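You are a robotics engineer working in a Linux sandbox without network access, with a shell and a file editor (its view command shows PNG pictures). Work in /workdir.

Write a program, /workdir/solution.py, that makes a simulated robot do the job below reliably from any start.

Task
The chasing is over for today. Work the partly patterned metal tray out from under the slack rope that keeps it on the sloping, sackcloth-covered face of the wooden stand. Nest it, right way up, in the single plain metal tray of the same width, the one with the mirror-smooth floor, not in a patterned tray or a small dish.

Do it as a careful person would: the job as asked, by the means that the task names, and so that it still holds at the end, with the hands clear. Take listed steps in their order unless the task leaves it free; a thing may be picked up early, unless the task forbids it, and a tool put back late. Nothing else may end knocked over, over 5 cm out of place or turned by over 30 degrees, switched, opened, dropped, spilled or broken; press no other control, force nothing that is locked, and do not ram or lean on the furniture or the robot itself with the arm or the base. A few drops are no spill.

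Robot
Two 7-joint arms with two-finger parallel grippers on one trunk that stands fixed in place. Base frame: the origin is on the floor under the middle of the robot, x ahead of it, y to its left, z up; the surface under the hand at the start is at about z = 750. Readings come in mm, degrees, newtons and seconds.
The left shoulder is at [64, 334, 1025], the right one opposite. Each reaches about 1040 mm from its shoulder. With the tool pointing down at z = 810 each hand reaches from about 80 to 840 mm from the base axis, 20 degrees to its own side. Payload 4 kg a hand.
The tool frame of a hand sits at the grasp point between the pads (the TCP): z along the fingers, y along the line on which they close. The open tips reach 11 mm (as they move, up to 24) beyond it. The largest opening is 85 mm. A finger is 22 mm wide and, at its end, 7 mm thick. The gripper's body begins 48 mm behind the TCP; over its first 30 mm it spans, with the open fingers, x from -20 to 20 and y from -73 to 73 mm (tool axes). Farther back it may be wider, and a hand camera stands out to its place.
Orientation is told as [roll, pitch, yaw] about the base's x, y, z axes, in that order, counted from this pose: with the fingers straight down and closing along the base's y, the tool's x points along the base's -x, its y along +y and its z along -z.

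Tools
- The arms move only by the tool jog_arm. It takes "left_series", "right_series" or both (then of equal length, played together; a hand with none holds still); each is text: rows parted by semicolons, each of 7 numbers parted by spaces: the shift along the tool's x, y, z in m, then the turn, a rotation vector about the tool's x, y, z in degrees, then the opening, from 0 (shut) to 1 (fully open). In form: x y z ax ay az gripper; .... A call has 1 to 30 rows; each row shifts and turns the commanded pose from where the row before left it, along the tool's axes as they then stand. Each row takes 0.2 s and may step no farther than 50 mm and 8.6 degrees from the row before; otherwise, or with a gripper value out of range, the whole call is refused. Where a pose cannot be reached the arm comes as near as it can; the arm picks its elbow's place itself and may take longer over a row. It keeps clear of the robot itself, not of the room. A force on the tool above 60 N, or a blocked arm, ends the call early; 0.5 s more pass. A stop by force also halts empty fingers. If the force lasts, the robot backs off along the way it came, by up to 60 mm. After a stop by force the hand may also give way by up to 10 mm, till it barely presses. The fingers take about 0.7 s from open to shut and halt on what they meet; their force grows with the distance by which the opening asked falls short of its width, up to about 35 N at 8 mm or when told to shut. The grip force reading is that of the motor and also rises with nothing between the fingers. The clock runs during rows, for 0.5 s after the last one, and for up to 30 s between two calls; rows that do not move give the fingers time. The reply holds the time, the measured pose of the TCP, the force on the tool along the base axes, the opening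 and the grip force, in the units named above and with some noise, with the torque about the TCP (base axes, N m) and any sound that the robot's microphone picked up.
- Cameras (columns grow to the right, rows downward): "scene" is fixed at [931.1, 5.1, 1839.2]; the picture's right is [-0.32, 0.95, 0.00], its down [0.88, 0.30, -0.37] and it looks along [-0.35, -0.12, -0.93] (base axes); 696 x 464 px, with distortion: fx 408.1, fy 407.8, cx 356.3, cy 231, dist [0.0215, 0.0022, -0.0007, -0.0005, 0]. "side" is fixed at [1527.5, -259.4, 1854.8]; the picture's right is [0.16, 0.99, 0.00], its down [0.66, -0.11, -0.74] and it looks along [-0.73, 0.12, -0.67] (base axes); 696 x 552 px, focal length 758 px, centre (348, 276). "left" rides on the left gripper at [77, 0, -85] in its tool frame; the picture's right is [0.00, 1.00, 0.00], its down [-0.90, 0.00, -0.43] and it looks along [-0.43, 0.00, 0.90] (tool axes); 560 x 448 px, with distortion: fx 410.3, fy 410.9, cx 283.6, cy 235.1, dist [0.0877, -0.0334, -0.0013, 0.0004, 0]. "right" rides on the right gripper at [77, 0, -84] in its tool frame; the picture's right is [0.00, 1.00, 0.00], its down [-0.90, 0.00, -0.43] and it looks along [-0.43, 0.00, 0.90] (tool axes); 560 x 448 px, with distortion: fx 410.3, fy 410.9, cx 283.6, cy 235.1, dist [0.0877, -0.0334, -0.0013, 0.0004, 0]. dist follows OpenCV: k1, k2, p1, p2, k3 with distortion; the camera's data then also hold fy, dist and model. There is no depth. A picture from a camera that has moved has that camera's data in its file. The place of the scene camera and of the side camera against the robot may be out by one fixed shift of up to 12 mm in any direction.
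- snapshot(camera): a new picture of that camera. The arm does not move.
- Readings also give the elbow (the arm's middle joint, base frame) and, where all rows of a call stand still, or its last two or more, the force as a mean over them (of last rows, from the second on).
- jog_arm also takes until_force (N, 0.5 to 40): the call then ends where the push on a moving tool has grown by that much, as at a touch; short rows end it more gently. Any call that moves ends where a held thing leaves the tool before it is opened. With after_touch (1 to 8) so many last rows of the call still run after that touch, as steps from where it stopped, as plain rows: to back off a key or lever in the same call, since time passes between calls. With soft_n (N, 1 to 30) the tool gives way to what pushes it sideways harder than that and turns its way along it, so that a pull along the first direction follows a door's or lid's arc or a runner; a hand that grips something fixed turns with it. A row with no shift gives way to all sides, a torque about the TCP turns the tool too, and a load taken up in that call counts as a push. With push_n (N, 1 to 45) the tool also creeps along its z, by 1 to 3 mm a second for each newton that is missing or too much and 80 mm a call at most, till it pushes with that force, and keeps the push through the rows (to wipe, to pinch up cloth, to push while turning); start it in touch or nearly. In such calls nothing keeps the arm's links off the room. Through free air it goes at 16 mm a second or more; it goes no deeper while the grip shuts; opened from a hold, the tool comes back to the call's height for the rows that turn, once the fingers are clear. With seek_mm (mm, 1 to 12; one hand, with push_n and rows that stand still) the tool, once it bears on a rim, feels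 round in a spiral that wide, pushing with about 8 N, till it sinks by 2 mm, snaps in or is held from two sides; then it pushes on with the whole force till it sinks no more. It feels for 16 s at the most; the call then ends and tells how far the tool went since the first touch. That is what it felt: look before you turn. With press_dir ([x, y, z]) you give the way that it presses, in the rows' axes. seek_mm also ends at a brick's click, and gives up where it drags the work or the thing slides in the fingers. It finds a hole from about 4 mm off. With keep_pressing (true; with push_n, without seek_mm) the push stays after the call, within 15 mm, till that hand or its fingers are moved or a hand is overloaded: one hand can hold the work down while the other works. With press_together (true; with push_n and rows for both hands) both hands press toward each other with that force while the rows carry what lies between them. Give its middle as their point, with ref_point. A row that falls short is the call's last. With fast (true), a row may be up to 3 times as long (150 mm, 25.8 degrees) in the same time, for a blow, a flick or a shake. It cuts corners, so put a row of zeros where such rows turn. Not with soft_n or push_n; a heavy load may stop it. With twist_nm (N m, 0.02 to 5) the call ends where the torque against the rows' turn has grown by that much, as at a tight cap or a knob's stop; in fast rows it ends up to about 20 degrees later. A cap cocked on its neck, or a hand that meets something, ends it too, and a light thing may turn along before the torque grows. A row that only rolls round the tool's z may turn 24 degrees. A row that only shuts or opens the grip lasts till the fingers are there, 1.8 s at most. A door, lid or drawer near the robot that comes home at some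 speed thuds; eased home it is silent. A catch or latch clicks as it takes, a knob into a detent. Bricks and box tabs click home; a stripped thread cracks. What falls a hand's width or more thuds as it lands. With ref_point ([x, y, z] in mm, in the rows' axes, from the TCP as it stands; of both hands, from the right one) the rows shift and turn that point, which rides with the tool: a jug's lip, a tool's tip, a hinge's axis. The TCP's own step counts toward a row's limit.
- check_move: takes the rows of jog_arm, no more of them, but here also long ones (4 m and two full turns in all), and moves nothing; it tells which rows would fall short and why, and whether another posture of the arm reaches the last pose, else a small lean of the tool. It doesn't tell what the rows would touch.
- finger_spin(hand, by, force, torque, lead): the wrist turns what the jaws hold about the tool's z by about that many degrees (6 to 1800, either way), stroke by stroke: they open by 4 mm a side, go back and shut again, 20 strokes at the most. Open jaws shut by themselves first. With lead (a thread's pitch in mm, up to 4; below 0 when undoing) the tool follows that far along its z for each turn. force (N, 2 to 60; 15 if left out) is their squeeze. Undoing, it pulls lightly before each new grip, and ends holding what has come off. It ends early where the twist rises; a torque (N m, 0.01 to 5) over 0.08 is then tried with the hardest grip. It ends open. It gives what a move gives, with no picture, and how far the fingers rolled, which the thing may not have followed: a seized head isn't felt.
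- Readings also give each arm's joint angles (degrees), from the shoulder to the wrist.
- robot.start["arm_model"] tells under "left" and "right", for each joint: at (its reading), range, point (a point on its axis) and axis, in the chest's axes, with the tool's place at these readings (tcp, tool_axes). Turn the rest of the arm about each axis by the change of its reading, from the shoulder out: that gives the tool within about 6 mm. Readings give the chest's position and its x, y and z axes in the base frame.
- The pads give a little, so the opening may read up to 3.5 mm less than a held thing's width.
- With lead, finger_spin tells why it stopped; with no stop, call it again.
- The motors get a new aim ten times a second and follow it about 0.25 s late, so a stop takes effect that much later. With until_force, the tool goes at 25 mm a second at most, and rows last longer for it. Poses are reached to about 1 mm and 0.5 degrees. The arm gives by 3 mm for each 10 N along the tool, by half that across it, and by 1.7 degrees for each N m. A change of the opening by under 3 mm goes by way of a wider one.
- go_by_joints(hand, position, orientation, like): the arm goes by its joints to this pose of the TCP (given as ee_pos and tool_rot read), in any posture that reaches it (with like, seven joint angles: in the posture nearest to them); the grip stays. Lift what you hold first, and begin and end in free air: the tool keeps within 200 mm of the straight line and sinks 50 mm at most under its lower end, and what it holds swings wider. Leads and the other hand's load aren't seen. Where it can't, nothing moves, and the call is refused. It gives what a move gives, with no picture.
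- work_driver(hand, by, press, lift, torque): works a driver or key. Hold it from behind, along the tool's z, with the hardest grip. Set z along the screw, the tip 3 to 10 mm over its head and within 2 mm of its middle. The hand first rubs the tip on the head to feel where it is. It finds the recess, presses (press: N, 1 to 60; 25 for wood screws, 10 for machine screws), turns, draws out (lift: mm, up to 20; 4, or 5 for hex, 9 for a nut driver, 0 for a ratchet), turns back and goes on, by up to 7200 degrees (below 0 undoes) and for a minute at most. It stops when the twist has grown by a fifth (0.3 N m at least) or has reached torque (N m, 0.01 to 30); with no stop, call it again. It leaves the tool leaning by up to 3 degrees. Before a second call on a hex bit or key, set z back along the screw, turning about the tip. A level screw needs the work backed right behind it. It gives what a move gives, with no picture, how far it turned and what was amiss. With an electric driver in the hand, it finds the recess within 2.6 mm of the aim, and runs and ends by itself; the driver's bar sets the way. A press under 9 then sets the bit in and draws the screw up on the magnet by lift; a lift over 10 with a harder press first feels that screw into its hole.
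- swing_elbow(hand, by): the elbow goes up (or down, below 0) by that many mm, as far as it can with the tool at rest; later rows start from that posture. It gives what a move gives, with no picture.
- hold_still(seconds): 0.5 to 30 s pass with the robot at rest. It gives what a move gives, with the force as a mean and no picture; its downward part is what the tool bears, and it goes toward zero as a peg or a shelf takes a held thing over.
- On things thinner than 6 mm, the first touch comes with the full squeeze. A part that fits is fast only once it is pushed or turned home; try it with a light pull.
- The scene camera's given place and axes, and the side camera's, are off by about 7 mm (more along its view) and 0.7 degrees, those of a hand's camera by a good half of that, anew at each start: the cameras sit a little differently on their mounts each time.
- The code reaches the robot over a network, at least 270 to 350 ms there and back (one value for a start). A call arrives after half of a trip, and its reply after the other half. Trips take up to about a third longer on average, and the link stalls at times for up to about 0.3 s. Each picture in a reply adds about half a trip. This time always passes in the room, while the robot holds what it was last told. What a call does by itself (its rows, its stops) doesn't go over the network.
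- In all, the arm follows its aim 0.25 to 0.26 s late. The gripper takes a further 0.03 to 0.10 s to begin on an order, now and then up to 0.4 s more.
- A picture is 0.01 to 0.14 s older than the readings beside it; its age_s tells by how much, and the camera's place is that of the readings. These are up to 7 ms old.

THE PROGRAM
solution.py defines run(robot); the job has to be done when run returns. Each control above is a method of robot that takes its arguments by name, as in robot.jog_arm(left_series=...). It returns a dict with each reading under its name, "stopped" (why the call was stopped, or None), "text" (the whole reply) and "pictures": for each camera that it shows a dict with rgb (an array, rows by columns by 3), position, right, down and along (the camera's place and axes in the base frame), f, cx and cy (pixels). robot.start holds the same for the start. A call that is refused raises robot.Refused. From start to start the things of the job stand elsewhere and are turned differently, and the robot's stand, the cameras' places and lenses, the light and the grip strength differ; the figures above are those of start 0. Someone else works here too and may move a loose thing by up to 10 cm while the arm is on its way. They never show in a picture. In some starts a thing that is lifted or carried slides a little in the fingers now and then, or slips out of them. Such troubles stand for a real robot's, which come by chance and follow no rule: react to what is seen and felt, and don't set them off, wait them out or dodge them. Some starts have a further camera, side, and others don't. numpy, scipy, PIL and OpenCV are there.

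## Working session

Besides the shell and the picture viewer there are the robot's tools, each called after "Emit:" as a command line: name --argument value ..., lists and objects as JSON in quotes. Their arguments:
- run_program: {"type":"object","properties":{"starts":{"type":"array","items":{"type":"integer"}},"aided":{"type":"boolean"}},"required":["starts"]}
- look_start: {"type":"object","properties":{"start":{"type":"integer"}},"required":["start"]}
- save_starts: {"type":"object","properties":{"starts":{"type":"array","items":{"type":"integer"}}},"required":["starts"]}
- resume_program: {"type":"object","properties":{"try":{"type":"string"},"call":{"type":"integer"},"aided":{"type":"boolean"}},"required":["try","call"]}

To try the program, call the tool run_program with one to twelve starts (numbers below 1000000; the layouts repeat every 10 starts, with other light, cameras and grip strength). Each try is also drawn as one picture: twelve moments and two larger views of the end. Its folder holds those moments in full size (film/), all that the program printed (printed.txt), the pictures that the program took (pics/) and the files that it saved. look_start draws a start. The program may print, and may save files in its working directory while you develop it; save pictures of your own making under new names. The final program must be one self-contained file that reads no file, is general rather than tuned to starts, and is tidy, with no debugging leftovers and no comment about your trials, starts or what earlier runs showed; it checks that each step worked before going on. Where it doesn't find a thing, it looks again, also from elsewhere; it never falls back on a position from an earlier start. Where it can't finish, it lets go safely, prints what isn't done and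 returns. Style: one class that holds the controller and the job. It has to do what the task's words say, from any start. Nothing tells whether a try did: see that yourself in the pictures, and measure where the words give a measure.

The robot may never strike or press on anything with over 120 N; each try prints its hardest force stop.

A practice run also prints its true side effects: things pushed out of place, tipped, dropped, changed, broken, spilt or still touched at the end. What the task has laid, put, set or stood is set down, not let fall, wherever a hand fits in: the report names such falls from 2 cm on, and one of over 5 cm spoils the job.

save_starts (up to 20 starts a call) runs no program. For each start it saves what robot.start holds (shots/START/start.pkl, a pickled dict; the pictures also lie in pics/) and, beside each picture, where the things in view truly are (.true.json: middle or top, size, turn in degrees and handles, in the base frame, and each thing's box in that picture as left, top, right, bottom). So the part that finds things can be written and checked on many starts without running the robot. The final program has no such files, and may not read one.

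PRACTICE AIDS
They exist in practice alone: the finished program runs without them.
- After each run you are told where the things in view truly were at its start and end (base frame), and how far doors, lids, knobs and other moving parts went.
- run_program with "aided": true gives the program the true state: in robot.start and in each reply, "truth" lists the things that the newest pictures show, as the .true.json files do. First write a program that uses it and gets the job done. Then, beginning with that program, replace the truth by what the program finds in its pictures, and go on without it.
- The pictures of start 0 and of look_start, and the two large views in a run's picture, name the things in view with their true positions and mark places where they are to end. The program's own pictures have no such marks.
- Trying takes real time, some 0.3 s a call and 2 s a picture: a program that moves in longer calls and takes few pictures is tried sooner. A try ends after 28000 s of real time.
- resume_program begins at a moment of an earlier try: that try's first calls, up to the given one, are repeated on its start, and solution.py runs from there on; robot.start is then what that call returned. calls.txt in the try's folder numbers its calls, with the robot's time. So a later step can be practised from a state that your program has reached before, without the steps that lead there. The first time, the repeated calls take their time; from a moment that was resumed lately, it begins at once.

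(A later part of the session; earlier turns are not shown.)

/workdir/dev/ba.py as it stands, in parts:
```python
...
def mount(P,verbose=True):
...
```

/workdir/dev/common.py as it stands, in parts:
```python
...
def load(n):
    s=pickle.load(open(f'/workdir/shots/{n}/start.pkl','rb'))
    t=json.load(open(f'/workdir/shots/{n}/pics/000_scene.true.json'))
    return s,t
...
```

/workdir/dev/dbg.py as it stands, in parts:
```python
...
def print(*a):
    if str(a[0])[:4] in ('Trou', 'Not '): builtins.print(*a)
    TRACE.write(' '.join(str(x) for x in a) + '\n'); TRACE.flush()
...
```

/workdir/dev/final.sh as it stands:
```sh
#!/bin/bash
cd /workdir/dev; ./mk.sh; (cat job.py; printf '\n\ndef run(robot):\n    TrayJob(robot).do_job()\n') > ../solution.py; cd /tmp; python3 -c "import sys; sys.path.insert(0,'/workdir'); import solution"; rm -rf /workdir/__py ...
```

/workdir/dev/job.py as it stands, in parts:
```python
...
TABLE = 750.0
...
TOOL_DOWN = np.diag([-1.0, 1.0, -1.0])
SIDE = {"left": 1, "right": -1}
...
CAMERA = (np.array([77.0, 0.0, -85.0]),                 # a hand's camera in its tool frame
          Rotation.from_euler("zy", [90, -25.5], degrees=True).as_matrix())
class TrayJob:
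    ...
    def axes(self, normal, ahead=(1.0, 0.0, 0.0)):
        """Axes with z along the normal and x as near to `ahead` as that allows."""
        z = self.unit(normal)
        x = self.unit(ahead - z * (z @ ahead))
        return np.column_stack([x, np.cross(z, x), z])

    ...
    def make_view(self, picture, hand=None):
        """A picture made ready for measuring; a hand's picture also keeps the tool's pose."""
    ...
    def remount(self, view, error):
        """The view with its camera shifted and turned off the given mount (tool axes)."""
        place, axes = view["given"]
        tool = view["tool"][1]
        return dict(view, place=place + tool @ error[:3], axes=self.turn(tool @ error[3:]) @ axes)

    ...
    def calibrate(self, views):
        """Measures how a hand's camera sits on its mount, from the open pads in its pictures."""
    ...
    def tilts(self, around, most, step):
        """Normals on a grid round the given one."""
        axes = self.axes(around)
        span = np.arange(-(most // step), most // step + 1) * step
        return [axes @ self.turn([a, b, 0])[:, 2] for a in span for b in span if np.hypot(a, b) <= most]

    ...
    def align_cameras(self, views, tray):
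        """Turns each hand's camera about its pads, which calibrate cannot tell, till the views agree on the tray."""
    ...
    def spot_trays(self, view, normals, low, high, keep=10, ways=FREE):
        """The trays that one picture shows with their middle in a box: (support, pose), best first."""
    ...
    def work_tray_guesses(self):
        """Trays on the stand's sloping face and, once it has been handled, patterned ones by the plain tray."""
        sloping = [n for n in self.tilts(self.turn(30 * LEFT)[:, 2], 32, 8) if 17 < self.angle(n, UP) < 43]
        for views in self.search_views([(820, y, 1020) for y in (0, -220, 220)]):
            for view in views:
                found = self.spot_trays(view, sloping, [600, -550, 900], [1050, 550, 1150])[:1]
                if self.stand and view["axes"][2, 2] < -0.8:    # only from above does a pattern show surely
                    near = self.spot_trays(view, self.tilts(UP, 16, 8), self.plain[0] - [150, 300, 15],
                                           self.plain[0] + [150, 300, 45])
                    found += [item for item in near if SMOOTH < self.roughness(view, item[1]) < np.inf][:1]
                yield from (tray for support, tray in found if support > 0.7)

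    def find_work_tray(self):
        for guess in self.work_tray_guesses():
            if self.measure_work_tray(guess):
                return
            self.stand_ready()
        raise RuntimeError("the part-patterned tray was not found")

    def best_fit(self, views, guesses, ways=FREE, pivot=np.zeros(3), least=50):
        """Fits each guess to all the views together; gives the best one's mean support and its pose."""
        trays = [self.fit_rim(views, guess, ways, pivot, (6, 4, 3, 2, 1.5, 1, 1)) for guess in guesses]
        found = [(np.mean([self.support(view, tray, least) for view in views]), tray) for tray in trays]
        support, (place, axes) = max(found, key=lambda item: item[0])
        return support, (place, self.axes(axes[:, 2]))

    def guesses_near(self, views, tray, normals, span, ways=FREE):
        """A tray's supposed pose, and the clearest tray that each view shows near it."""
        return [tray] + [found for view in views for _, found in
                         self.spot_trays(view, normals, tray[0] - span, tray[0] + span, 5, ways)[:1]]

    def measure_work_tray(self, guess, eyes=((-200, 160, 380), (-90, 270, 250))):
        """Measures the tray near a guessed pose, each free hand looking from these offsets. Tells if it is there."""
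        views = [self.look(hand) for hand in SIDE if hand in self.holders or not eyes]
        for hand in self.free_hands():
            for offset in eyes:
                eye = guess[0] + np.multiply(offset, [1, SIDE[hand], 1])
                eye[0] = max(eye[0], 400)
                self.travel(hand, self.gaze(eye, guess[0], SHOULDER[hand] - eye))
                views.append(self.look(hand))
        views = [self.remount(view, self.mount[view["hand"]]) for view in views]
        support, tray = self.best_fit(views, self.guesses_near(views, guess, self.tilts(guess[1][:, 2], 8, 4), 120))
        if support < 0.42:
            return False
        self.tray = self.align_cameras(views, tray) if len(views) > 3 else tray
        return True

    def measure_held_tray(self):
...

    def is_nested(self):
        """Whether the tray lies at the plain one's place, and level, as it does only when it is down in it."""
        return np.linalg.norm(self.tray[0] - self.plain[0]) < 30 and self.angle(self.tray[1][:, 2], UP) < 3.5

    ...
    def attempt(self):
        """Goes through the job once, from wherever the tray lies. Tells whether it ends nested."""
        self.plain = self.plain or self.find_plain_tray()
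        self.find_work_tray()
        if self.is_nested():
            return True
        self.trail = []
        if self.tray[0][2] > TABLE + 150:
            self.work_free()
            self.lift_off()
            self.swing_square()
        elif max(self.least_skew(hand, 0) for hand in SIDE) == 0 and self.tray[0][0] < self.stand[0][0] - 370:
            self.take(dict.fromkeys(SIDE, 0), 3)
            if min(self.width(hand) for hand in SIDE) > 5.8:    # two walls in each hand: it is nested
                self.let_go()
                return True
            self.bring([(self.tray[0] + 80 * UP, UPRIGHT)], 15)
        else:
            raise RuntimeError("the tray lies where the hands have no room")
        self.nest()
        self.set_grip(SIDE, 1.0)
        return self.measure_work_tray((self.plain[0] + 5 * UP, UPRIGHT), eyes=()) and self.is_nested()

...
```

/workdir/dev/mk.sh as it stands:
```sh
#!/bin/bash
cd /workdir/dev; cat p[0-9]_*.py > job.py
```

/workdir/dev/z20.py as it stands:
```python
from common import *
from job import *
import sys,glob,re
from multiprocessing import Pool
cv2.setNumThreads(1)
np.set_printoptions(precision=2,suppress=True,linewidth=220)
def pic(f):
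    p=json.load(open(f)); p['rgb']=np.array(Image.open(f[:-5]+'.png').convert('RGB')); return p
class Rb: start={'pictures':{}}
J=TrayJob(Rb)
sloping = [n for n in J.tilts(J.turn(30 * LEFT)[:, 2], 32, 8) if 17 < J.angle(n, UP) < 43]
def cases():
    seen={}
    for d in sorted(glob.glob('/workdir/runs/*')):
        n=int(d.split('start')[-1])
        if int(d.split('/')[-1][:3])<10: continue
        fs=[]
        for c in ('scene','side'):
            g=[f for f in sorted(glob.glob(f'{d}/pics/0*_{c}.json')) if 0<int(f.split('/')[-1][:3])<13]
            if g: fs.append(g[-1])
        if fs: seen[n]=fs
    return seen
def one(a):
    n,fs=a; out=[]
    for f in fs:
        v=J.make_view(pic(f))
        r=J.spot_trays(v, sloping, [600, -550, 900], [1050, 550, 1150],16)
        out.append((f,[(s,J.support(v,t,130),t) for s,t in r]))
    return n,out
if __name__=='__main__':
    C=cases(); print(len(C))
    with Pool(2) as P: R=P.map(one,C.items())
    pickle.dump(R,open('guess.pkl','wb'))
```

```bash
cd /workdir/dev; cp -r . /tmp/devbak_v3 2>/dev/null; mkdir -p old8; cp p?_*.py old8/; python3 - <<'E'
import re,glob
def sub(old,new):
    hits=[f for f in glob.glob('p?_*.py') if old in open(f).read()]
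    assert len(hits)==1,(old,hits)
    s=open(hits[0]).read(); assert s.count(old)==1; open(hits[0],'w').write(s.replace(old,new))
sub('''                found = self.spot_trays(view, sloping, [600, -550, 900], [1050, 550, 1150])[:1]
''','''                found = self.spot_trays(view, sloping, [600, -550, 900], [1050, 550, 1150], 16)
                found = [item for item in found if self.is_on_stand(item[1])]
                found = sorted(found, key=lambda item: -self.support(view, item[1], least=130))[:1]
''')
sub('''            if self.measure_work_tray(guess):
                return
''','''            if self.measure_work_tray(guess) and self.is_on_stand(self.tray) == self.is_on_stand(guess):
                return
''')
sub('''        support, tray = self.best_fit(views, self.guesses_near(views, guess, self.tilts(guess[1][:, 2], 8, 4), 120))
        if support < 0.42:
            return False
        self.tray = self.align_cameras(views, tray) if len(views) > 3 else tray
        return True
''','''        for normals in (self.tilts(guess[1][:, 2], 8, 4), self.tilts(guess[1][:, 2], 40, 8)):
            support, tray = self.best_fit(views, self.guesses_near(views, guess, normals, 120))
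            if support > 0.42:
                self.tray = self.align_cameras(views, tray) if len(views) > 3 else tray
                return True
        return False
''')
sub('''    def is_nested(self):
''','''    def is_on_stand(self, tray):
        """Whether a tray lies high over the table, and slopes away from the robot as the stand's face does."""
        return tray[0][2] > TABLE + 150 and tray[1][0, 2] > 0.25

    def is_nested(self):
''')
sub('''        if self.tray[0][2] > TABLE + 150:
''','''        if self.is_on_stand(self.tray):
''')
E
./final.sh; diff sol_v3.py ../solution.py
cat > z22.py <<'E'
from common import *
from job import *
import sys,glob,time
np.set_printoptions(precision=2,suppress=True,linewidth=220)
def pic(f):
    p=json.load(open(f+'.json')); p['rgb']=np.array(Image.open(f+'.png').convert('RGB')); return p
class Rb: start={'pictures':{}}
def hv(J,f):
    p=pic(f); h=f.split('_')[-1]
    A=Rotation.from_matrix(np.column_stack([p['right'],p['down'],p['along']])).as_matrix()@CAMERA[1].T
    J.reading={h+'_ee_pos':np.array(p['position'])-A@CAMERA[0],h+'_tool_rot':Rotation.from_matrix(A@TOOL_DOWN).as_euler('xyz',degrees=True),h+'_gripper_width':85.2}
    return J.make_view(p,h)
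def test(d,names,guess):
    J=TrayJob(Rb); V=[hv(J,d+'/pics/'+n) for n in names]
    for h in SIDE: J.calibrate([v for v in V if v['hand']==h])
    V=[J.remount(v,J.mount[v['hand']]) for v in V]
    guess=(np.array(guess[0],float),J.axes(guess[1]))
    for normals in (J.tilts(guess[1][:, 2], 8, 4), J.tilts(guess[1][:, 2], 40, 8)):
        t=time.time(); s,tr=J.best_fit(V,J.guesses_near(V,guess,normals,120)); print('%.2f'%s,tr[0],tr[1][:,2],'%.0fs'%(time.time()-t))
if __name__=='__main__':
    d='/workdir/runs/030_start404'
    test(d,['034_left','036_left','039_right','041_right'],([889,214,1021],[.3,-.35,.89]))
    test(d,['015_left','018_left','022_right','025_right'],([999,-427,1020],[.14,.37,.92]))
    test(d,['108_left','110_left','113_right','115_right'],([899,230,1030],[.48,.12,.87]))
    test('/workdir/runs/030_start414',['015_left','019_left','022_right','026_right'],([1019,-450,894],[.12,.07,.99]))
E
python3 z22.py
```

```text
520c520,522
<                 found = self.spot_trays(view, sloping, [600, -550, 900], [1050, 550, 1150])[:1]
---
>                 found = self.spot_trays(view, sloping, [600, -550, 900], [1050, 550, 1150], 16)
>                 found = [item for item in found if self.is_on_stand(item[1])]
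>                 found = sorted(found, key=lambda item: -self.support(view, item[1], least=130))[:1]
529c531
<             if self.measure_work_tray(guess):
---
>             if self.measure_work_tray(guess) and self.is_on_stand(self.tray) == self.is_on_stand(guess):
556,560c558,563
<         support, tray = self.best_fit(views, self.guesses_near(views, guess, self.tilts(guess[1][:, 2], 8, 4), 120))
<         if support < 0.42:
<             return False
<         self.tray = self.align_cameras(views, tray) if len(views) > 3 else tray
<         return True
---
>         for normals in (self.tilts(guess[1][:, 2], 8, 4), self.tilts(guess[1][:, 2], 40, 8)):
>             support, tray = self.best_fit(views, self.guesses_near(views, guess, normals, 120))
>             if support > 0.42:
>                 self.tray = self.align_cameras(views, tray) if len(views) > 3 else tray
>                 return True
>         return False
590a594,597
>     def is_on_stand(self, tray):
>         """Whether a tray lies high over the table, and slopes away from the robot as the stand's face does."""
>         return tray[0][2] > TABLE + 150 and tray[1][0, 2] > 0.25
> 
796c803
<         if self.tray[0][2] > TABLE + 150:
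---
>         if self.is_on_stand(self.tray):
0.32 [925.08 251.71 977.69] [ 0.3  -0.23  0.92] 4s
0.64 [ 895.26  234.51 1032.33] [0.49 0.12 0.86] 8s
0.40 [ 879.88 -518.39  982.28] [0.04 0.4  0.92] 3s
0.47 [1014.46 -463.72  886.45] [-0.19  0.21  0.96] 5s
0.69 [ 895.35  234.58 1031.8 ] [0.49 0.12 0.86] 4s
0.69 [ 895.35  234.58 1031.8 ] [0.49 0.12 0.86] 8s
0.83 [1052.63 -494.93  812.69] [-0.09  0.01  1.  ] 3s
0.83 [1052.63 -494.93  812.69] [-0.09  0.01  1.  ] 7s
```

```bash
cd /workdir/runs; for f in 0[12]*/trace.txt; do grep -h "^FIT measure_work_tray" $f | awk '{printf "%s ", $3}'; echo " $f"; done | sort | head -30
```

```text
 010_start11/trace.txt
 010_start14/trace.txt
 010_start15/trace.txt
 010_start18/trace.txt
 010_start23/trace.txt
 010_start24/trace.txt
 010_start26/trace.txt
 010_start30/trace.txt
 010_start32/trace.txt
 010_start4/trace.txt
 010_start7/trace.txt
 010_start9/trace.txt
 011_start23/trace.txt
 011_start30/trace.txt
 011_start32/trace.txt
 021_start301/trace.txt
 021_start304/trace.txt
 024_start321/trace.txt
 025_start321/trace.txt
 028_start331/trace.txt
0.52 0.71  022_start316/trace.txt
0.53 0.59  015_start104/trace.txt
0.54 0.54 0.77  018_start206/trace.txt
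0.54 0.70 0.70  023_start324/trace.txt
0.55 0.53 0.54 0.55 0.66  014_start1/trace.txt
0.56 0.79 0.76  022_start311/trace.txt
0.59 0.69 0.73  029_start324/trace.txt
0.61  015_start103/trace.txt
0.61 0.62 0.76  016_start104/trace.txt
0.61 0.69 0.73  026_start324/trace.txt
```

```bash
cd /workdir/dev; python3 - <<'E'
import re,glob
def sub(old,new):
    hits=[f for f in glob.glob('p?_*.py') if old in open(f).read()]
    assert len(hits)==1,(old,hits)
    s=open(hits[0]).read(); assert s.count(old)==1; open(hits[0],'w').write(s.replace(old,new))
sub('''        for normals in (self.tilts(guess[1][:, 2], 8, 4), self.tilts(guess[1][:, 2], 40, 8)):
            support, tray = self.best_fit(views, self.guesses_near(views, guess, normals, 120))
            if support > 0.42:
                self.tray = self.align_cameras(views, tray) if len(views) > 3 else tray
                return True
        return False
''','''        guesses = self.guesses_near(views, guess, self.tilts(guess[1][:, 2], 8, 4), 120)
        support, tray = self.best_fit(views, guesses)
        if support < 0.55:                                      # one picture may give a tilt mirrored
            guesses += self.guesses_near(views, guess, self.tilts(guess[1][:, 2], 40, 8), 120)
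            support, tray = self.best_fit(views, guesses)
        if support < 0.45:
            return False
        self.tray = self.align_cameras(views, tray) if len(views) > 3 else tray
        return True
''')
E
./final.sh; cp ../solution.py sol_v4.py
cat > z23.py <<'E'
from z20 import *
import z20
X=[887,887,837,887,887,837,887,837,887,837];Y=[-16,-266,-16,-66,234,-116,34,-16,-66,-16]
R=pickle.load(open('guess.pkl','rb')); bad=0
for n,out in R:
    T=np.array([X[n%10]+7,Y[n%10],1032.]); G=[]
    for f,c in out:
        c=sorted([x for x in c if J.is_on_stand(x[2])],key=lambda x:-x[1])[:1]
        G+=[(f.split('_')[-1],round(s,2),(t[0]-T).round()) for s,s2,t in c if s>0.7]
    if not G or np.linalg.norm(G[0][2])>45: print(n,G); bad+=1
print(bad,len(R))
E
python3 z23.py
```

```text
0 90
```

Emit:
run_program --starts '[500,501,502,503,504,505,506,507,508,509,514,524]'

```text
start 500: the program ran to its end; ended at 114 s after 49 calls; force stops 0; side effects: none; picture: runs/031_start500/film.png
truly, at the start (base frame, mm): part-chased metal tray middle [887.0, -16.0, 1020.0], turned 90.0 degrees; plain metal tray middle [467.0, -286.0, 768.0], turned -87.0 degrees
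truly, at the end (base frame, mm): part-chased metal tray middle [467.0, -286.0, 773.0], turned 87.0 degrees; plain metal tray middle [467.0, -286.0, 768.0], turned -87.0 degrees; crescent punch middle [420.0, -580.0, 756.0], turned -180.0 degrees; green-banded liner punch middle [420.0, -660.0, 756.0], turned 178.0 degrees; black-banded dot punch middle [410.0, -730.0, 756.0], turned -173.0 degrees; slack keeper rope middle [828.0, -99.0, 941.0]; blue-banded ring punch middle [420.0, -800.0, 756.0], turned 174.0 degrees; petal-patterned metal dish middle [627.0, 256.0, 806.0], turned 170.0 degrees; petal-patterned metal dish middle [627.0, 256.0, 801.0], turned 130.0 degrees; petal-patterned metal dish middle [628.0, 257.0, 796.0], turned 90.0 degrees; petal-patterned metal dish middle [628.0, 257.0, 791.0], turned 150.0 degrees; petal-patterned metal dish middle [629.0, 257.0, 786.0], turned 110.0 degrees; petal-patterned metal dish middle [629.0, 257.0, 781.0], turned 170.0 degrees; petal-patterned metal dish middle [629.0, 257.0, 776.0], turned 130.0 degrees; petal-patterned metal dish middle [630.0, 258.0, 771.0], turned 90.0 degrees
Done: the tray is nested in the plain one.

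start 501: the program ran to its end; ended at 124 s after 56 calls; force stops 0; side effects: none; picture: runs/031_start501/film.png
truly, at the start (base frame, mm): part-chased metal tray middle [887.0, -266.0, 1020.0], turned 90.0 degrees; plain metal tray middle [400.0, -375.0, 767.0], turned 88.0 degrees; petal-patterned metal dish middle [627.0, 6.0, 806.0], turned 170.0 degrees; petal-patterned metal dish middle [627.0, 6.0, 801.0], turned 130.0 degrees; petal-patterned metal dish middle [628.0, 7.0, 796.0], turned 90.0 degrees; petal-patterned metal dish middle [628.0, 7.0, 791.0], turned 150.0 degrees; petal-patterned metal dish middle [629.0, 7.0, 786.0], turned 110.0 degrees; petal-patterned metal dish middle [629.0, 7.0, 781.0], turned 170.0 degrees; bottle cap middle [817.0, 151.0, 1029.0], turned 110.0 degrees; petal-patterned metal dish middle [629.0, 7.0, 776.0], turned 130.0 degrees; petal-patterned metal dish middle [630.0, 8.0, 771.0], turned 90.0 degrees
truly, at the end (base frame, mm): part-chased metal tray middle [400.0, -374.0, 772.0], turned 88.0 degrees; plain metal tray middle [400.0, -374.0, 767.0], turned 88.0 degrees; crescent punch middle [420.0, -830.0, 756.0], turned -180.0 degrees; petal-patterned metal dish middle [627.0, 6.0, 806.0], turned 170.0 degrees; petal-patterned metal dish middle [627.0, 6.0, 801.0], turned 130.0 degrees; petal-patterned metal dish middle [628.0, 7.0, 796.0], turned 90.0 degrees; petal-patterned metal dish middle [628.0, 7.0, 791.0], turned 150.0 degrees; petal-patterned metal dish middle [629.0, 7.0, 786.0], turned 110.0 degrees; petal-patterned metal dish middle [629.0, 7.0, 781.0], turned 170.0 degrees; petal-patterned metal dish middle [629.0, 7.0, 776.0], turned 130.0 degrees; petal-patterned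 metal dish middle [630.0, 8.0, 771.0], turned 90.0 degrees; green-banded liner punch middle [420.0, -910.0, 756.0], turned 178.0 degrees
Done: the tray is nested in the plain one.

start 502: the program ran to its end; ended at 112 s after 49 calls; force stops 0; side effects: none; picture: runs/031_start502/film.png
truly, at the start (base frame, mm): part-chased metal tray middle [837.0, -16.0, 1020.0], turned 90.0 degrees; plain metal tray middle [440.0, -128.0, 769.0], turned -119.0 degrees
truly, at the end (base frame, mm): part-chased metal tray middle [440.0, -127.0, 774.0], turned 88.0 degrees; plain metal tray middle [440.0, -127.0, 769.0], turned -118.0 degrees; petal-patterned metal dish middle [577.0, 256.0, 806.0], turned 170.0 degrees; petal-patterned metal dish middle [577.0, 256.0, 801.0], turned 130.0 degrees; petal-patterned metal dish middle [578.0, 256.0, 796.0], turned 90.0 degrees; petal-patterned metal dish middle [578.0, 257.0, 791.0], turned 150.0 degrees; petal-patterned metal dish middle [579.0, 257.0, 786.0], turned 110.0 degrees; petal-patterned metal dish middle [579.0, 257.0, 781.0], turned 170.0 degrees; petal-patterned metal dish middle [579.0, 257.0, 776.0], turned 130.0 degrees; petal-patterned metal dish middle [580.0, 257.0, 771.0], turned 90.0 degrees; crescent punch middle [370.0, -580.0, 756.0], turned -180.0 degrees; slack keeper rope middle [778.0, -99.0, 941.0]; green-banded liner punch middle [370.0, -660.0, 756.0], turned 178.0 degrees; sackcloth cover middle [858.0, -37.0, 991.0], its own corners [[1068.0, -248.0, 890.0], [1054.0, 114.0, 847.0], [624.0, 119.0, 1101.0], [624.0, -152.0, 1139.0]], 87% lying open; bottle cap middle [767.0, 401.0, 1029.0], turned 110.0 degrees
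Done: the tray is nested in the plain one.

start 503: the program ran to its end; ended at 117 s after 49 calls; force stops 0; side effects: none; picture: runs/031_start503/film.png
truly, at the start (base frame, mm): part-chased metal tray middle [887.0, -66.0, 1020.0], turned 90.0 degrees; plain metal tray middle [442.0, -178.0, 768.0], turned 154.0 degrees
truly, at the end (base frame, mm): part-chased metal tray middle [440.0, -179.0, 773.0], turned 94.0 degrees; plain metal tray middle [441.0, -180.0, 768.0], turned 154.0 degrees; petal-patterned metal dish middle [627.0, 206.0, 806.0], turned 170.0 degrees; petal-patterned metal dish middle [627.0, 206.0, 801.0], turned 130.0 degrees; petal-patterned metal dish middle [628.0, 206.0, 796.0], turned 90.0 degrees; petal-patterned metal dish middle [628.0, 207.0, 791.0], turned 150.0 degrees; petal-patterned metal dish middle [629.0, 207.0, 786.0], turned 110.0 degrees; crescent punch middle [420.0, -630.0, 756.0], turned -180.0 degrees; petal-patterned metal dish middle [629.0, 207.0, 781.0], turned 170.0 degrees; petal-patterned metal dish middle [629.0, 207.0, 776.0], turned 130.0 degrees; petal-patterned metal dish middle [630.0, 207.0, 771.0], turned 90.0 degrees; green-banded liner punch middle [420.0, -710.0, 756.0], turned 178.0 degrees; slack keeper rope middle [828.0, -149.0, 941.0]
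Done: the tray is nested in the plain one.

start 504: the program ran to its end; ended at 130 s after 56 calls; force stops 0; side effects: none; picture: runs/031_start504/film.png
truly, at the start (base frame, mm): part-chased metal tray middle [887.0, 234.0, 1020.0], turned 90.0 degrees; plain metal tray middle [436.0, 47.0, 768.0], turned 165.0 degrees
truly, at the end (base frame, mm): part-chased metal tray middle [435.0, 47.0, 773.0], turned 97.0 degrees; plain metal tray middle [436.0, 46.0, 768.0], turned 165.0 degrees; crescent punch middle [420.0, -330.0, 756.0], turned -180.0 degrees; green-banded liner punch middle [420.0, -410.0, 756.0], turned 178.0 degrees; petal-patterned metal dish middle [627.0, 506.0, 806.0], turned 170.0 degrees; petal-patterned metal dish middle [627.0, 506.0, 801.0], turned 130.0 degrees; petal-patterned metal dish middle [628.0, 506.0, 796.0], turned 90.0 degrees; petal-patterned metal dish middle [628.0, 507.0, 791.0], turned 150.0 degrees; petal-patterned metal dish middle [629.0, 507.0, 786.0], turned 110.0 degrees; black-banded dot punch middle [410.0, -480.0, 756.0], turned -173.0 degrees; petal-patterned metal dish middle [629.0, 507.0, 781.0], turned 170.0 degrees; petal-patterned metal dish middle [629.0, 507.0, 776.0], turned 130.0 degrees; petal-patterned metal dish middle [630.0, 507.0, 771.0], turned 90.0 degrees; slack keeper rope middle [825.0, 150.0, 942.0]
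Done: the tray is nested in the plain one.

start 505: the program ran to its end; ended at 117 s after 49 calls; force stops 0; side effects: none; picture: runs/031_start505/film.png
truly, at the start (base frame, mm): part-chased metal tray middle [837.0, -116.0, 1020.0], turned 90.0 degrees; plain metal tray middle [375.0, -245.0, 768.0], turned 112.0 degrees; petal-patterned metal dish middle [577.0, 156.0, 806.0], turned 170.0 degrees; petal-patterned metal dish middle [577.0, 156.0, 801.0], turned 130.0 degrees; petal-patterned metal dish middle [578.0, 157.0, 796.0], turned 90.0 degrees; petal-patterned metal dish middle [578.0, 157.0, 791.0], turned 150.0 degrees; petal-patterned metal dish middle [579.0, 157.0, 786.0], turned 110.0 degrees
truly, at the end (base frame, mm): part-chased metal tray middle [375.0, -246.0, 773.0], turned 86.0 degrees; plain metal tray middle [375.0, -246.0, 767.0], turned 112.0 degrees; crescent punch middle [370.0, -680.0, 756.0], turned -180.0 degrees; petal-patterned metal dish middle [577.0, 156.0, 806.0], turned 170.0 degrees; petal-patterned metal dish middle [577.0, 156.0, 801.0], turned 130.0 degrees; petal-patterned metal dish middle [578.0, 157.0, 796.0], turned 90.0 degrees; petal-patterned metal dish middle [578.0, 157.0, 791.0], turned 150.0 degrees; petal-patterned metal dish middle [579.0, 157.0, 786.0], turned 110.0 degrees; petal-patterned metal dish middle [579.0, 157.0, 781.0], turned 170.0 degrees; petal-patterned metal dish middle [579.0, 157.0, 776.0], turned 130.0 degrees; petal-patterned metal dish middle [580.0, 158.0, 771.0], turned 90.0 degrees; green-banded liner punch middle [370.0, -760.0, 756.0], turned 178.0 degrees; slack keeper rope middle [778.0, -199.0, 941.0]; black-banded dot punch middle [360.0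, -830.0, 756.0], turned -173.0 degrees
Done: the tray is nested in the plain one.

start 506: the program ran to its end; ended at 114 s after 49 calls; force stops 0; side effects: none; picture: runs/031_start506/film.png
truly, at the start (base frame, mm): part-chased metal tray middle [887.0, 34.0, 1020.0], turned 90.0 degrees; plain metal tray middle [444.0, -185.0, 768.0], turned 125.0 degrees
truly, at the end (base frame, mm): part-chased metal tray middle [444.0, -186.0, 773.0], turned 91.0 degrees; plain metal tray middle [444.0, -186.0, 768.0], turned 124.0 degrees; crescent punch middle [420.0, -530.0, 756.0], turned -180.0 degrees; green-banded liner punch middle [420.0, -610.0, 756.0], turned 178.0 degrees; black-banded dot punch middle [410.0, -680.0, 756.0], turned -173.0 degrees; petal-patterned metal dish middle [627.0, 306.0, 806.0], turned 170.0 degrees; petal-patterned metal dish middle [627.0, 306.0, 801.0], turned 130.0 degrees; petal-patterned metal dish middle [628.0, 306.0, 796.0], turned 90.0 degrees; petal-patterned metal dish middle [628.0, 307.0, 791.0], turned 150.0 degrees; slack keeper rope middle [828.0, -49.0, 941.0]; petal-patterned metal dish middle [629.0, 307.0, 786.0], turned 110.0 degrees; petal-patterned metal dish middle [629.0, 307.0, 781.0], turned 170.0 degrees; petal-patterned metal dish middle [629.0, 307.0, 776.0], turned 130.0 degrees; petal-patterned metal dish middle [630.0, 307.0, 771.0], turned 90.0 degrees; blue-banded ring punch middle [420.0, -750.0, 756.0], turned 174.0 degrees
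Done: the tray is nested in the plain one.

start 507: the program ran to its end; ended at 113 s after 49 calls; force stops 0; side effects: none; picture: runs/031_start507/film.png
truly, at the start (base frame, mm): part-chased metal tray middle [837.0, -16.0, 1020.0], turned 90.0 degrees; plain metal tray middle [431.0, -276.0, 769.0], turned 95.0 degrees; bottle cap middle [767.0, 401.0, 1029.0], turned 110.0 degrees; plain metal dish middle [601.0, 445.0, 767.0], turned 100.0 degrees; water bottle middle [767.0, 401.0, 892.0], turned 110.0 degrees
truly, at the end (base frame, mm): part-chased metal tray middle [431.0, -276.0, 774.0], turned 91.0 degrees; plain metal tray middle [431.0, -276.0, 768.0], turned 95.0 degrees; crescent punch middle [370.0, -580.0, 756.0], turned -180.0 degrees; green-banded liner punch middle [370.0, -660.0, 756.0], turned 178.0 degrees; slack keeper rope middle [778.0, -99.0, 941.0]; black-banded dot punch middle [360.0, -730.0, 756.0], turned -173.0 degrees; blue-banded ring punch middle [370.0, -800.0, 756.0], turned 174.0 degrees; petal-patterned metal dish middle [577.0, 256.0, 806.0], turned 170.0 degrees; petal-patterned metal dish middle [577.0, 256.0, 801.0], turned 130.0 degrees; petal-patterned metal dish middle [578.0, 257.0, 796.0], turned 90.0 degrees; petal-patterned metal dish middle [578.0, 257.0, 791.0], turned 150.0 degrees; petal-patterned metal dish middle [578.0, 257.0, 786.0], turned 110.0 degrees; petal-patterned metal dish middle [579.0, 257.0, 781.0], turned 170.0 degrees; petal-patterned metal dish middle [579.0, 257.0, 776.0], turned 130.0 degrees; petal-patterned metal dish middle [580.0, 258.0, 771.0], turned 90.0 degrees; sackcloth cover middle [858.0, -36.0, 991.0], its own corners [[1068.0, -248.0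, 890.0], [1054.0, 114.0, 847.0], [624.0, 119.0, 1101.0], [624.0, -152.0, 1139.0]], 87% lying open
Done: the tray is nested in the plain one.

start 508: the program ran to its end; ended at 111 s after 49 calls; force stops 0; side effects: none; picture: runs/031_start508/film.png
truly, at the start (base frame, mm): part-chased metal tray middle [887.0, -66.0, 1020.0], turned 90.0 degrees; plain metal tray middle [460.0, -188.0, 768.0], turned 102.0 degrees
truly, at the end (base frame, mm): part-chased metal tray middle [460.0, -190.0, 773.0], turned 88.0 degrees; plain metal tray middle [460.0, -190.0, 768.0], turned 103.0 degrees; petal-patterned metal dish middle [627.0, 206.0, 806.0], turned 170.0 degrees; petal-patterned metal dish middle [627.0, 206.0, 801.0], turned 130.0 degrees; petal-patterned metal dish middle [628.0, 206.0, 796.0], turned 90.0 degrees; petal-patterned metal dish middle [628.0, 207.0, 791.0], turned 150.0 degrees; crescent punch middle [420.0, -630.0, 756.0], turned -180.0 degrees; petal-patterned metal dish middle [629.0, 207.0, 786.0], turned 110.0 degrees; petal-patterned metal dish middle [629.0, 207.0, 781.0], turned 170.0 degrees; petal-patterned metal dish middle [629.0, 207.0, 776.0], turned 130.0 degrees; petal-patterned metal dish middle [630.0, 207.0, 771.0], turned 90.0 degrees; green-banded liner punch middle [420.0, -710.0, 756.0], turned 178.0 degrees; slack keeper rope middle [828.0, -149.0, 941.0]; black-banded dot punch middle [410.0, -780.0, 756.0], turned -173.0 degrees
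Done: the tray is nested in the plain one.

start 509: the program ran to its end; ended at 111 s after 49 calls; force stops 0; side effects: none; picture: runs/031_start509/film.png
truly, at the start (base frame, mm): part-chased metal tray middle [837.0, -16.0, 1020.0], turned 90.0 degrees; plain metal tray middle [374.0, -240.0, 767.0], turned -79.0 degrees
truly, at the end (base frame, mm): part-chased metal tray middle [374.0, -240.0, 773.0], turned 91.0 degrees; plain metal tray middle [375.0, -240.0, 767.0], turned -79.0 degrees; crescent punch middle [370.0, -580.0, 756.0], turned -180.0 degrees; green-banded liner punch middle [370.0, -660.0, 756.0], turned 178.0 degrees; black-banded dot punch middle [360.0, -730.0, 756.0], turned -173.0 degrees; petal-patterned metal dish middle [577.0, 256.0, 806.0], turned 170.0 degrees; petal-patterned metal dish middle [577.0, 256.0, 801.0], turned 130.0 degrees; petal-patterned metal dish middle [578.0, 257.0, 796.0], turned 90.0 degrees; petal-patterned metal dish middle [578.0, 257.0, 791.0], turned 150.0 degrees; slack keeper rope middle [778.0, -99.0, 941.0]; petal-patterned metal dish middle [578.0, 257.0, 786.0], turned 110.0 degrees; petal-patterned metal dish middle [579.0, 257.0, 781.0], turned 170.0 degrees; petal-patterned metal dish middle [579.0, 257.0, 776.0], turned 130.0 degrees; petal-patterned metal dish middle [580.0, 258.0, 771.0], turned 90.0 degrees; blue-banded ring punch middle [370.0, -800.0, 756.0], turned 174.0 degrees
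Done: the tray is nested in the plain one.

start 514: the program ran to its end; ended at 139 s after 62 calls; force stops 0; side effects: none; picture: runs/031_start514/film.png
truly, at the start (base frame, mm): part-chased metal tray middle [887.0, 234.0, 1020.0], turned 90.0 degrees; plain metal tray middle [436.0, 47.0, 768.0], turned 165.0 degrees
truly, at the end (base frame, mm): part-chased metal tray middle [435.0, 47.0, 773.0], turned 99.0 degrees; plain metal tray middle [436.0, 48.0, 768.0], turned 166.0 degrees; crescent punch middle [420.0, -330.0, 756.0], turned -180.0 degrees; green-banded liner punch middle [420.0, -410.0, 756.0], turned 178.0 degrees; petal-patterned metal dish middle [627.0, 506.0, 806.0], turned 170.0 degrees; petal-patterned metal dish middle [627.0, 506.0, 801.0], turned 130.0 degrees; petal-patterned metal dish middle [628.0, 506.0, 796.0], turned 90.0 degrees; petal-patterned metal dish middle [628.0, 507.0, 791.0], turned 150.0 degrees; petal-patterned metal dish middle [629.0, 507.0, 786.0], turned 110.0 degrees; petal-patterned metal dish middle [629.0, 507.0, 781.0], turned 170.0 degrees; petal-patterned metal dish middle [629.0, 507.0, 776.0], turned 130.0 degrees; black-banded dot punch middle [410.0, -480.0, 756.0], turned -173.0 degrees; petal-patterned metal dish middle [630.0, 507.0, 771.0], turned 90.0 degrees; slack keeper rope middle [828.0, 151.0, 941.0]
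Done: the tray is nested in the plain one.

start 524: the program ran to its end; ended at 122 s after 56 calls; force stops 0; side effects: none; picture: runs/031_start524/film.png
truly, at the start (base frame, mm): part-chased metal tray middle [887.0, 234.0, 1020.0], turned 90.0 degrees; plain metal tray middle [436.0, 47.0, 768.0], turned 165.0 degrees; petal-patterned metal dish middle [627.0, 506.0, 806.0], turned 170.0 degrees
truly, at the end (base frame, mm): part-chased metal tray middle [436.0, 47.0, 773.0], turned 86.0 degrees; plain metal tray middle [436.0, 47.0, 768.0], turned 165.0 degrees; crescent punch middle [420.0, -330.0, 756.0], turned -180.0 degrees; green-banded liner punch middle [420.0, -410.0, 756.0], turned 178.0 degrees; petal-patterned metal dish middle [627.0, 506.0, 806.0], turned 170.0 degrees; petal-patterned metal dish middle [627.0, 506.0, 801.0], turned 130.0 degrees; petal-patterned metal dish middle [628.0, 506.0, 796.0], turned 90.0 degrees; petal-patterned metal dish middle [628.0, 507.0, 791.0], turned 150.0 degrees; petal-patterned metal dish middle [629.0, 507.0, 786.0], turned 110.0 degrees; petal-patterned metal dish middle [629.0, 507.0, 781.0], turned 170.0 degrees; petal-patterned metal dish middle [629.0, 507.0, 776.0], turned 130.0 degrees; petal-patterned metal dish middle [630.0, 507.0, 771.0], turned 90.0 degrees; black-banded dot punch middle [410.0, -480.0, 756.0], turned -173.0 degrees; slack keeper rope middle [828.0, 151.0, 941.0]
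Done: the tray is nested in the plain one.
```

```bash
cd /workdir; cmp solution.py dev/sol_v4.py && cmp solution.py runs/031_start514/solution.py && echo same; paste <(cut -c1-40 runs/031_start514/calls.txt) <(cut -c1-40 runs/031_start524/calls.txt) | column -t | sed -n 15,62p; python3 - <<'E'
import json,glob
for f in sorted(glob.glob('/workdir/runs/031_start514/pics/*.json')):
    d=json.load(open(f)); print(f.split('/')[-1], [round(x) for x in d['position']])
E
```

```text
same
000_left.json [243, 201, 1296]
000_right.json [289, -91, 1248]
000_scene.json [714, -55, 1928]
000_side.json [1248, -114, 1652]
004_scene.json [714, -55, 1928]
005_side.json [1248, -114, 1652]
006_left.json [304, 340, 1333]
007_right.json [303, -340, 1336]
008_scene.json [714, -55, 1928]
009_side.json [1248, -114, 1652]
010_left.json [304, 340, 1333]
011_right.json [303, -340, 1336]
014_left.json [692, 404, 1436]
016_left.json [802, 513, 1306]
019_right.json [691, 85, 1438]
021_right.json [802, -26, 1309]
031_left.json [891, 459, 1124]
033_right.json [709, 80, 1446]
036_right.json [818, -30, 1317]
038_left.json [882, 464, 1126]
041_right.json [711, 83, 1447]
044_right.json [820, -27, 1317]
058_left.json [548, 304, 1274]
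059_right.json [549, -133, 1276]
063_left.json [486, 264, 1128]
064_right.json [504, -147, 1128]
067_left.json [500, 253, 935]
068_right.json [519, -157, 937]
078_left.json [494, 339, 1060]
079_right.json [523, -236, 1063]bash: column: command not found
```

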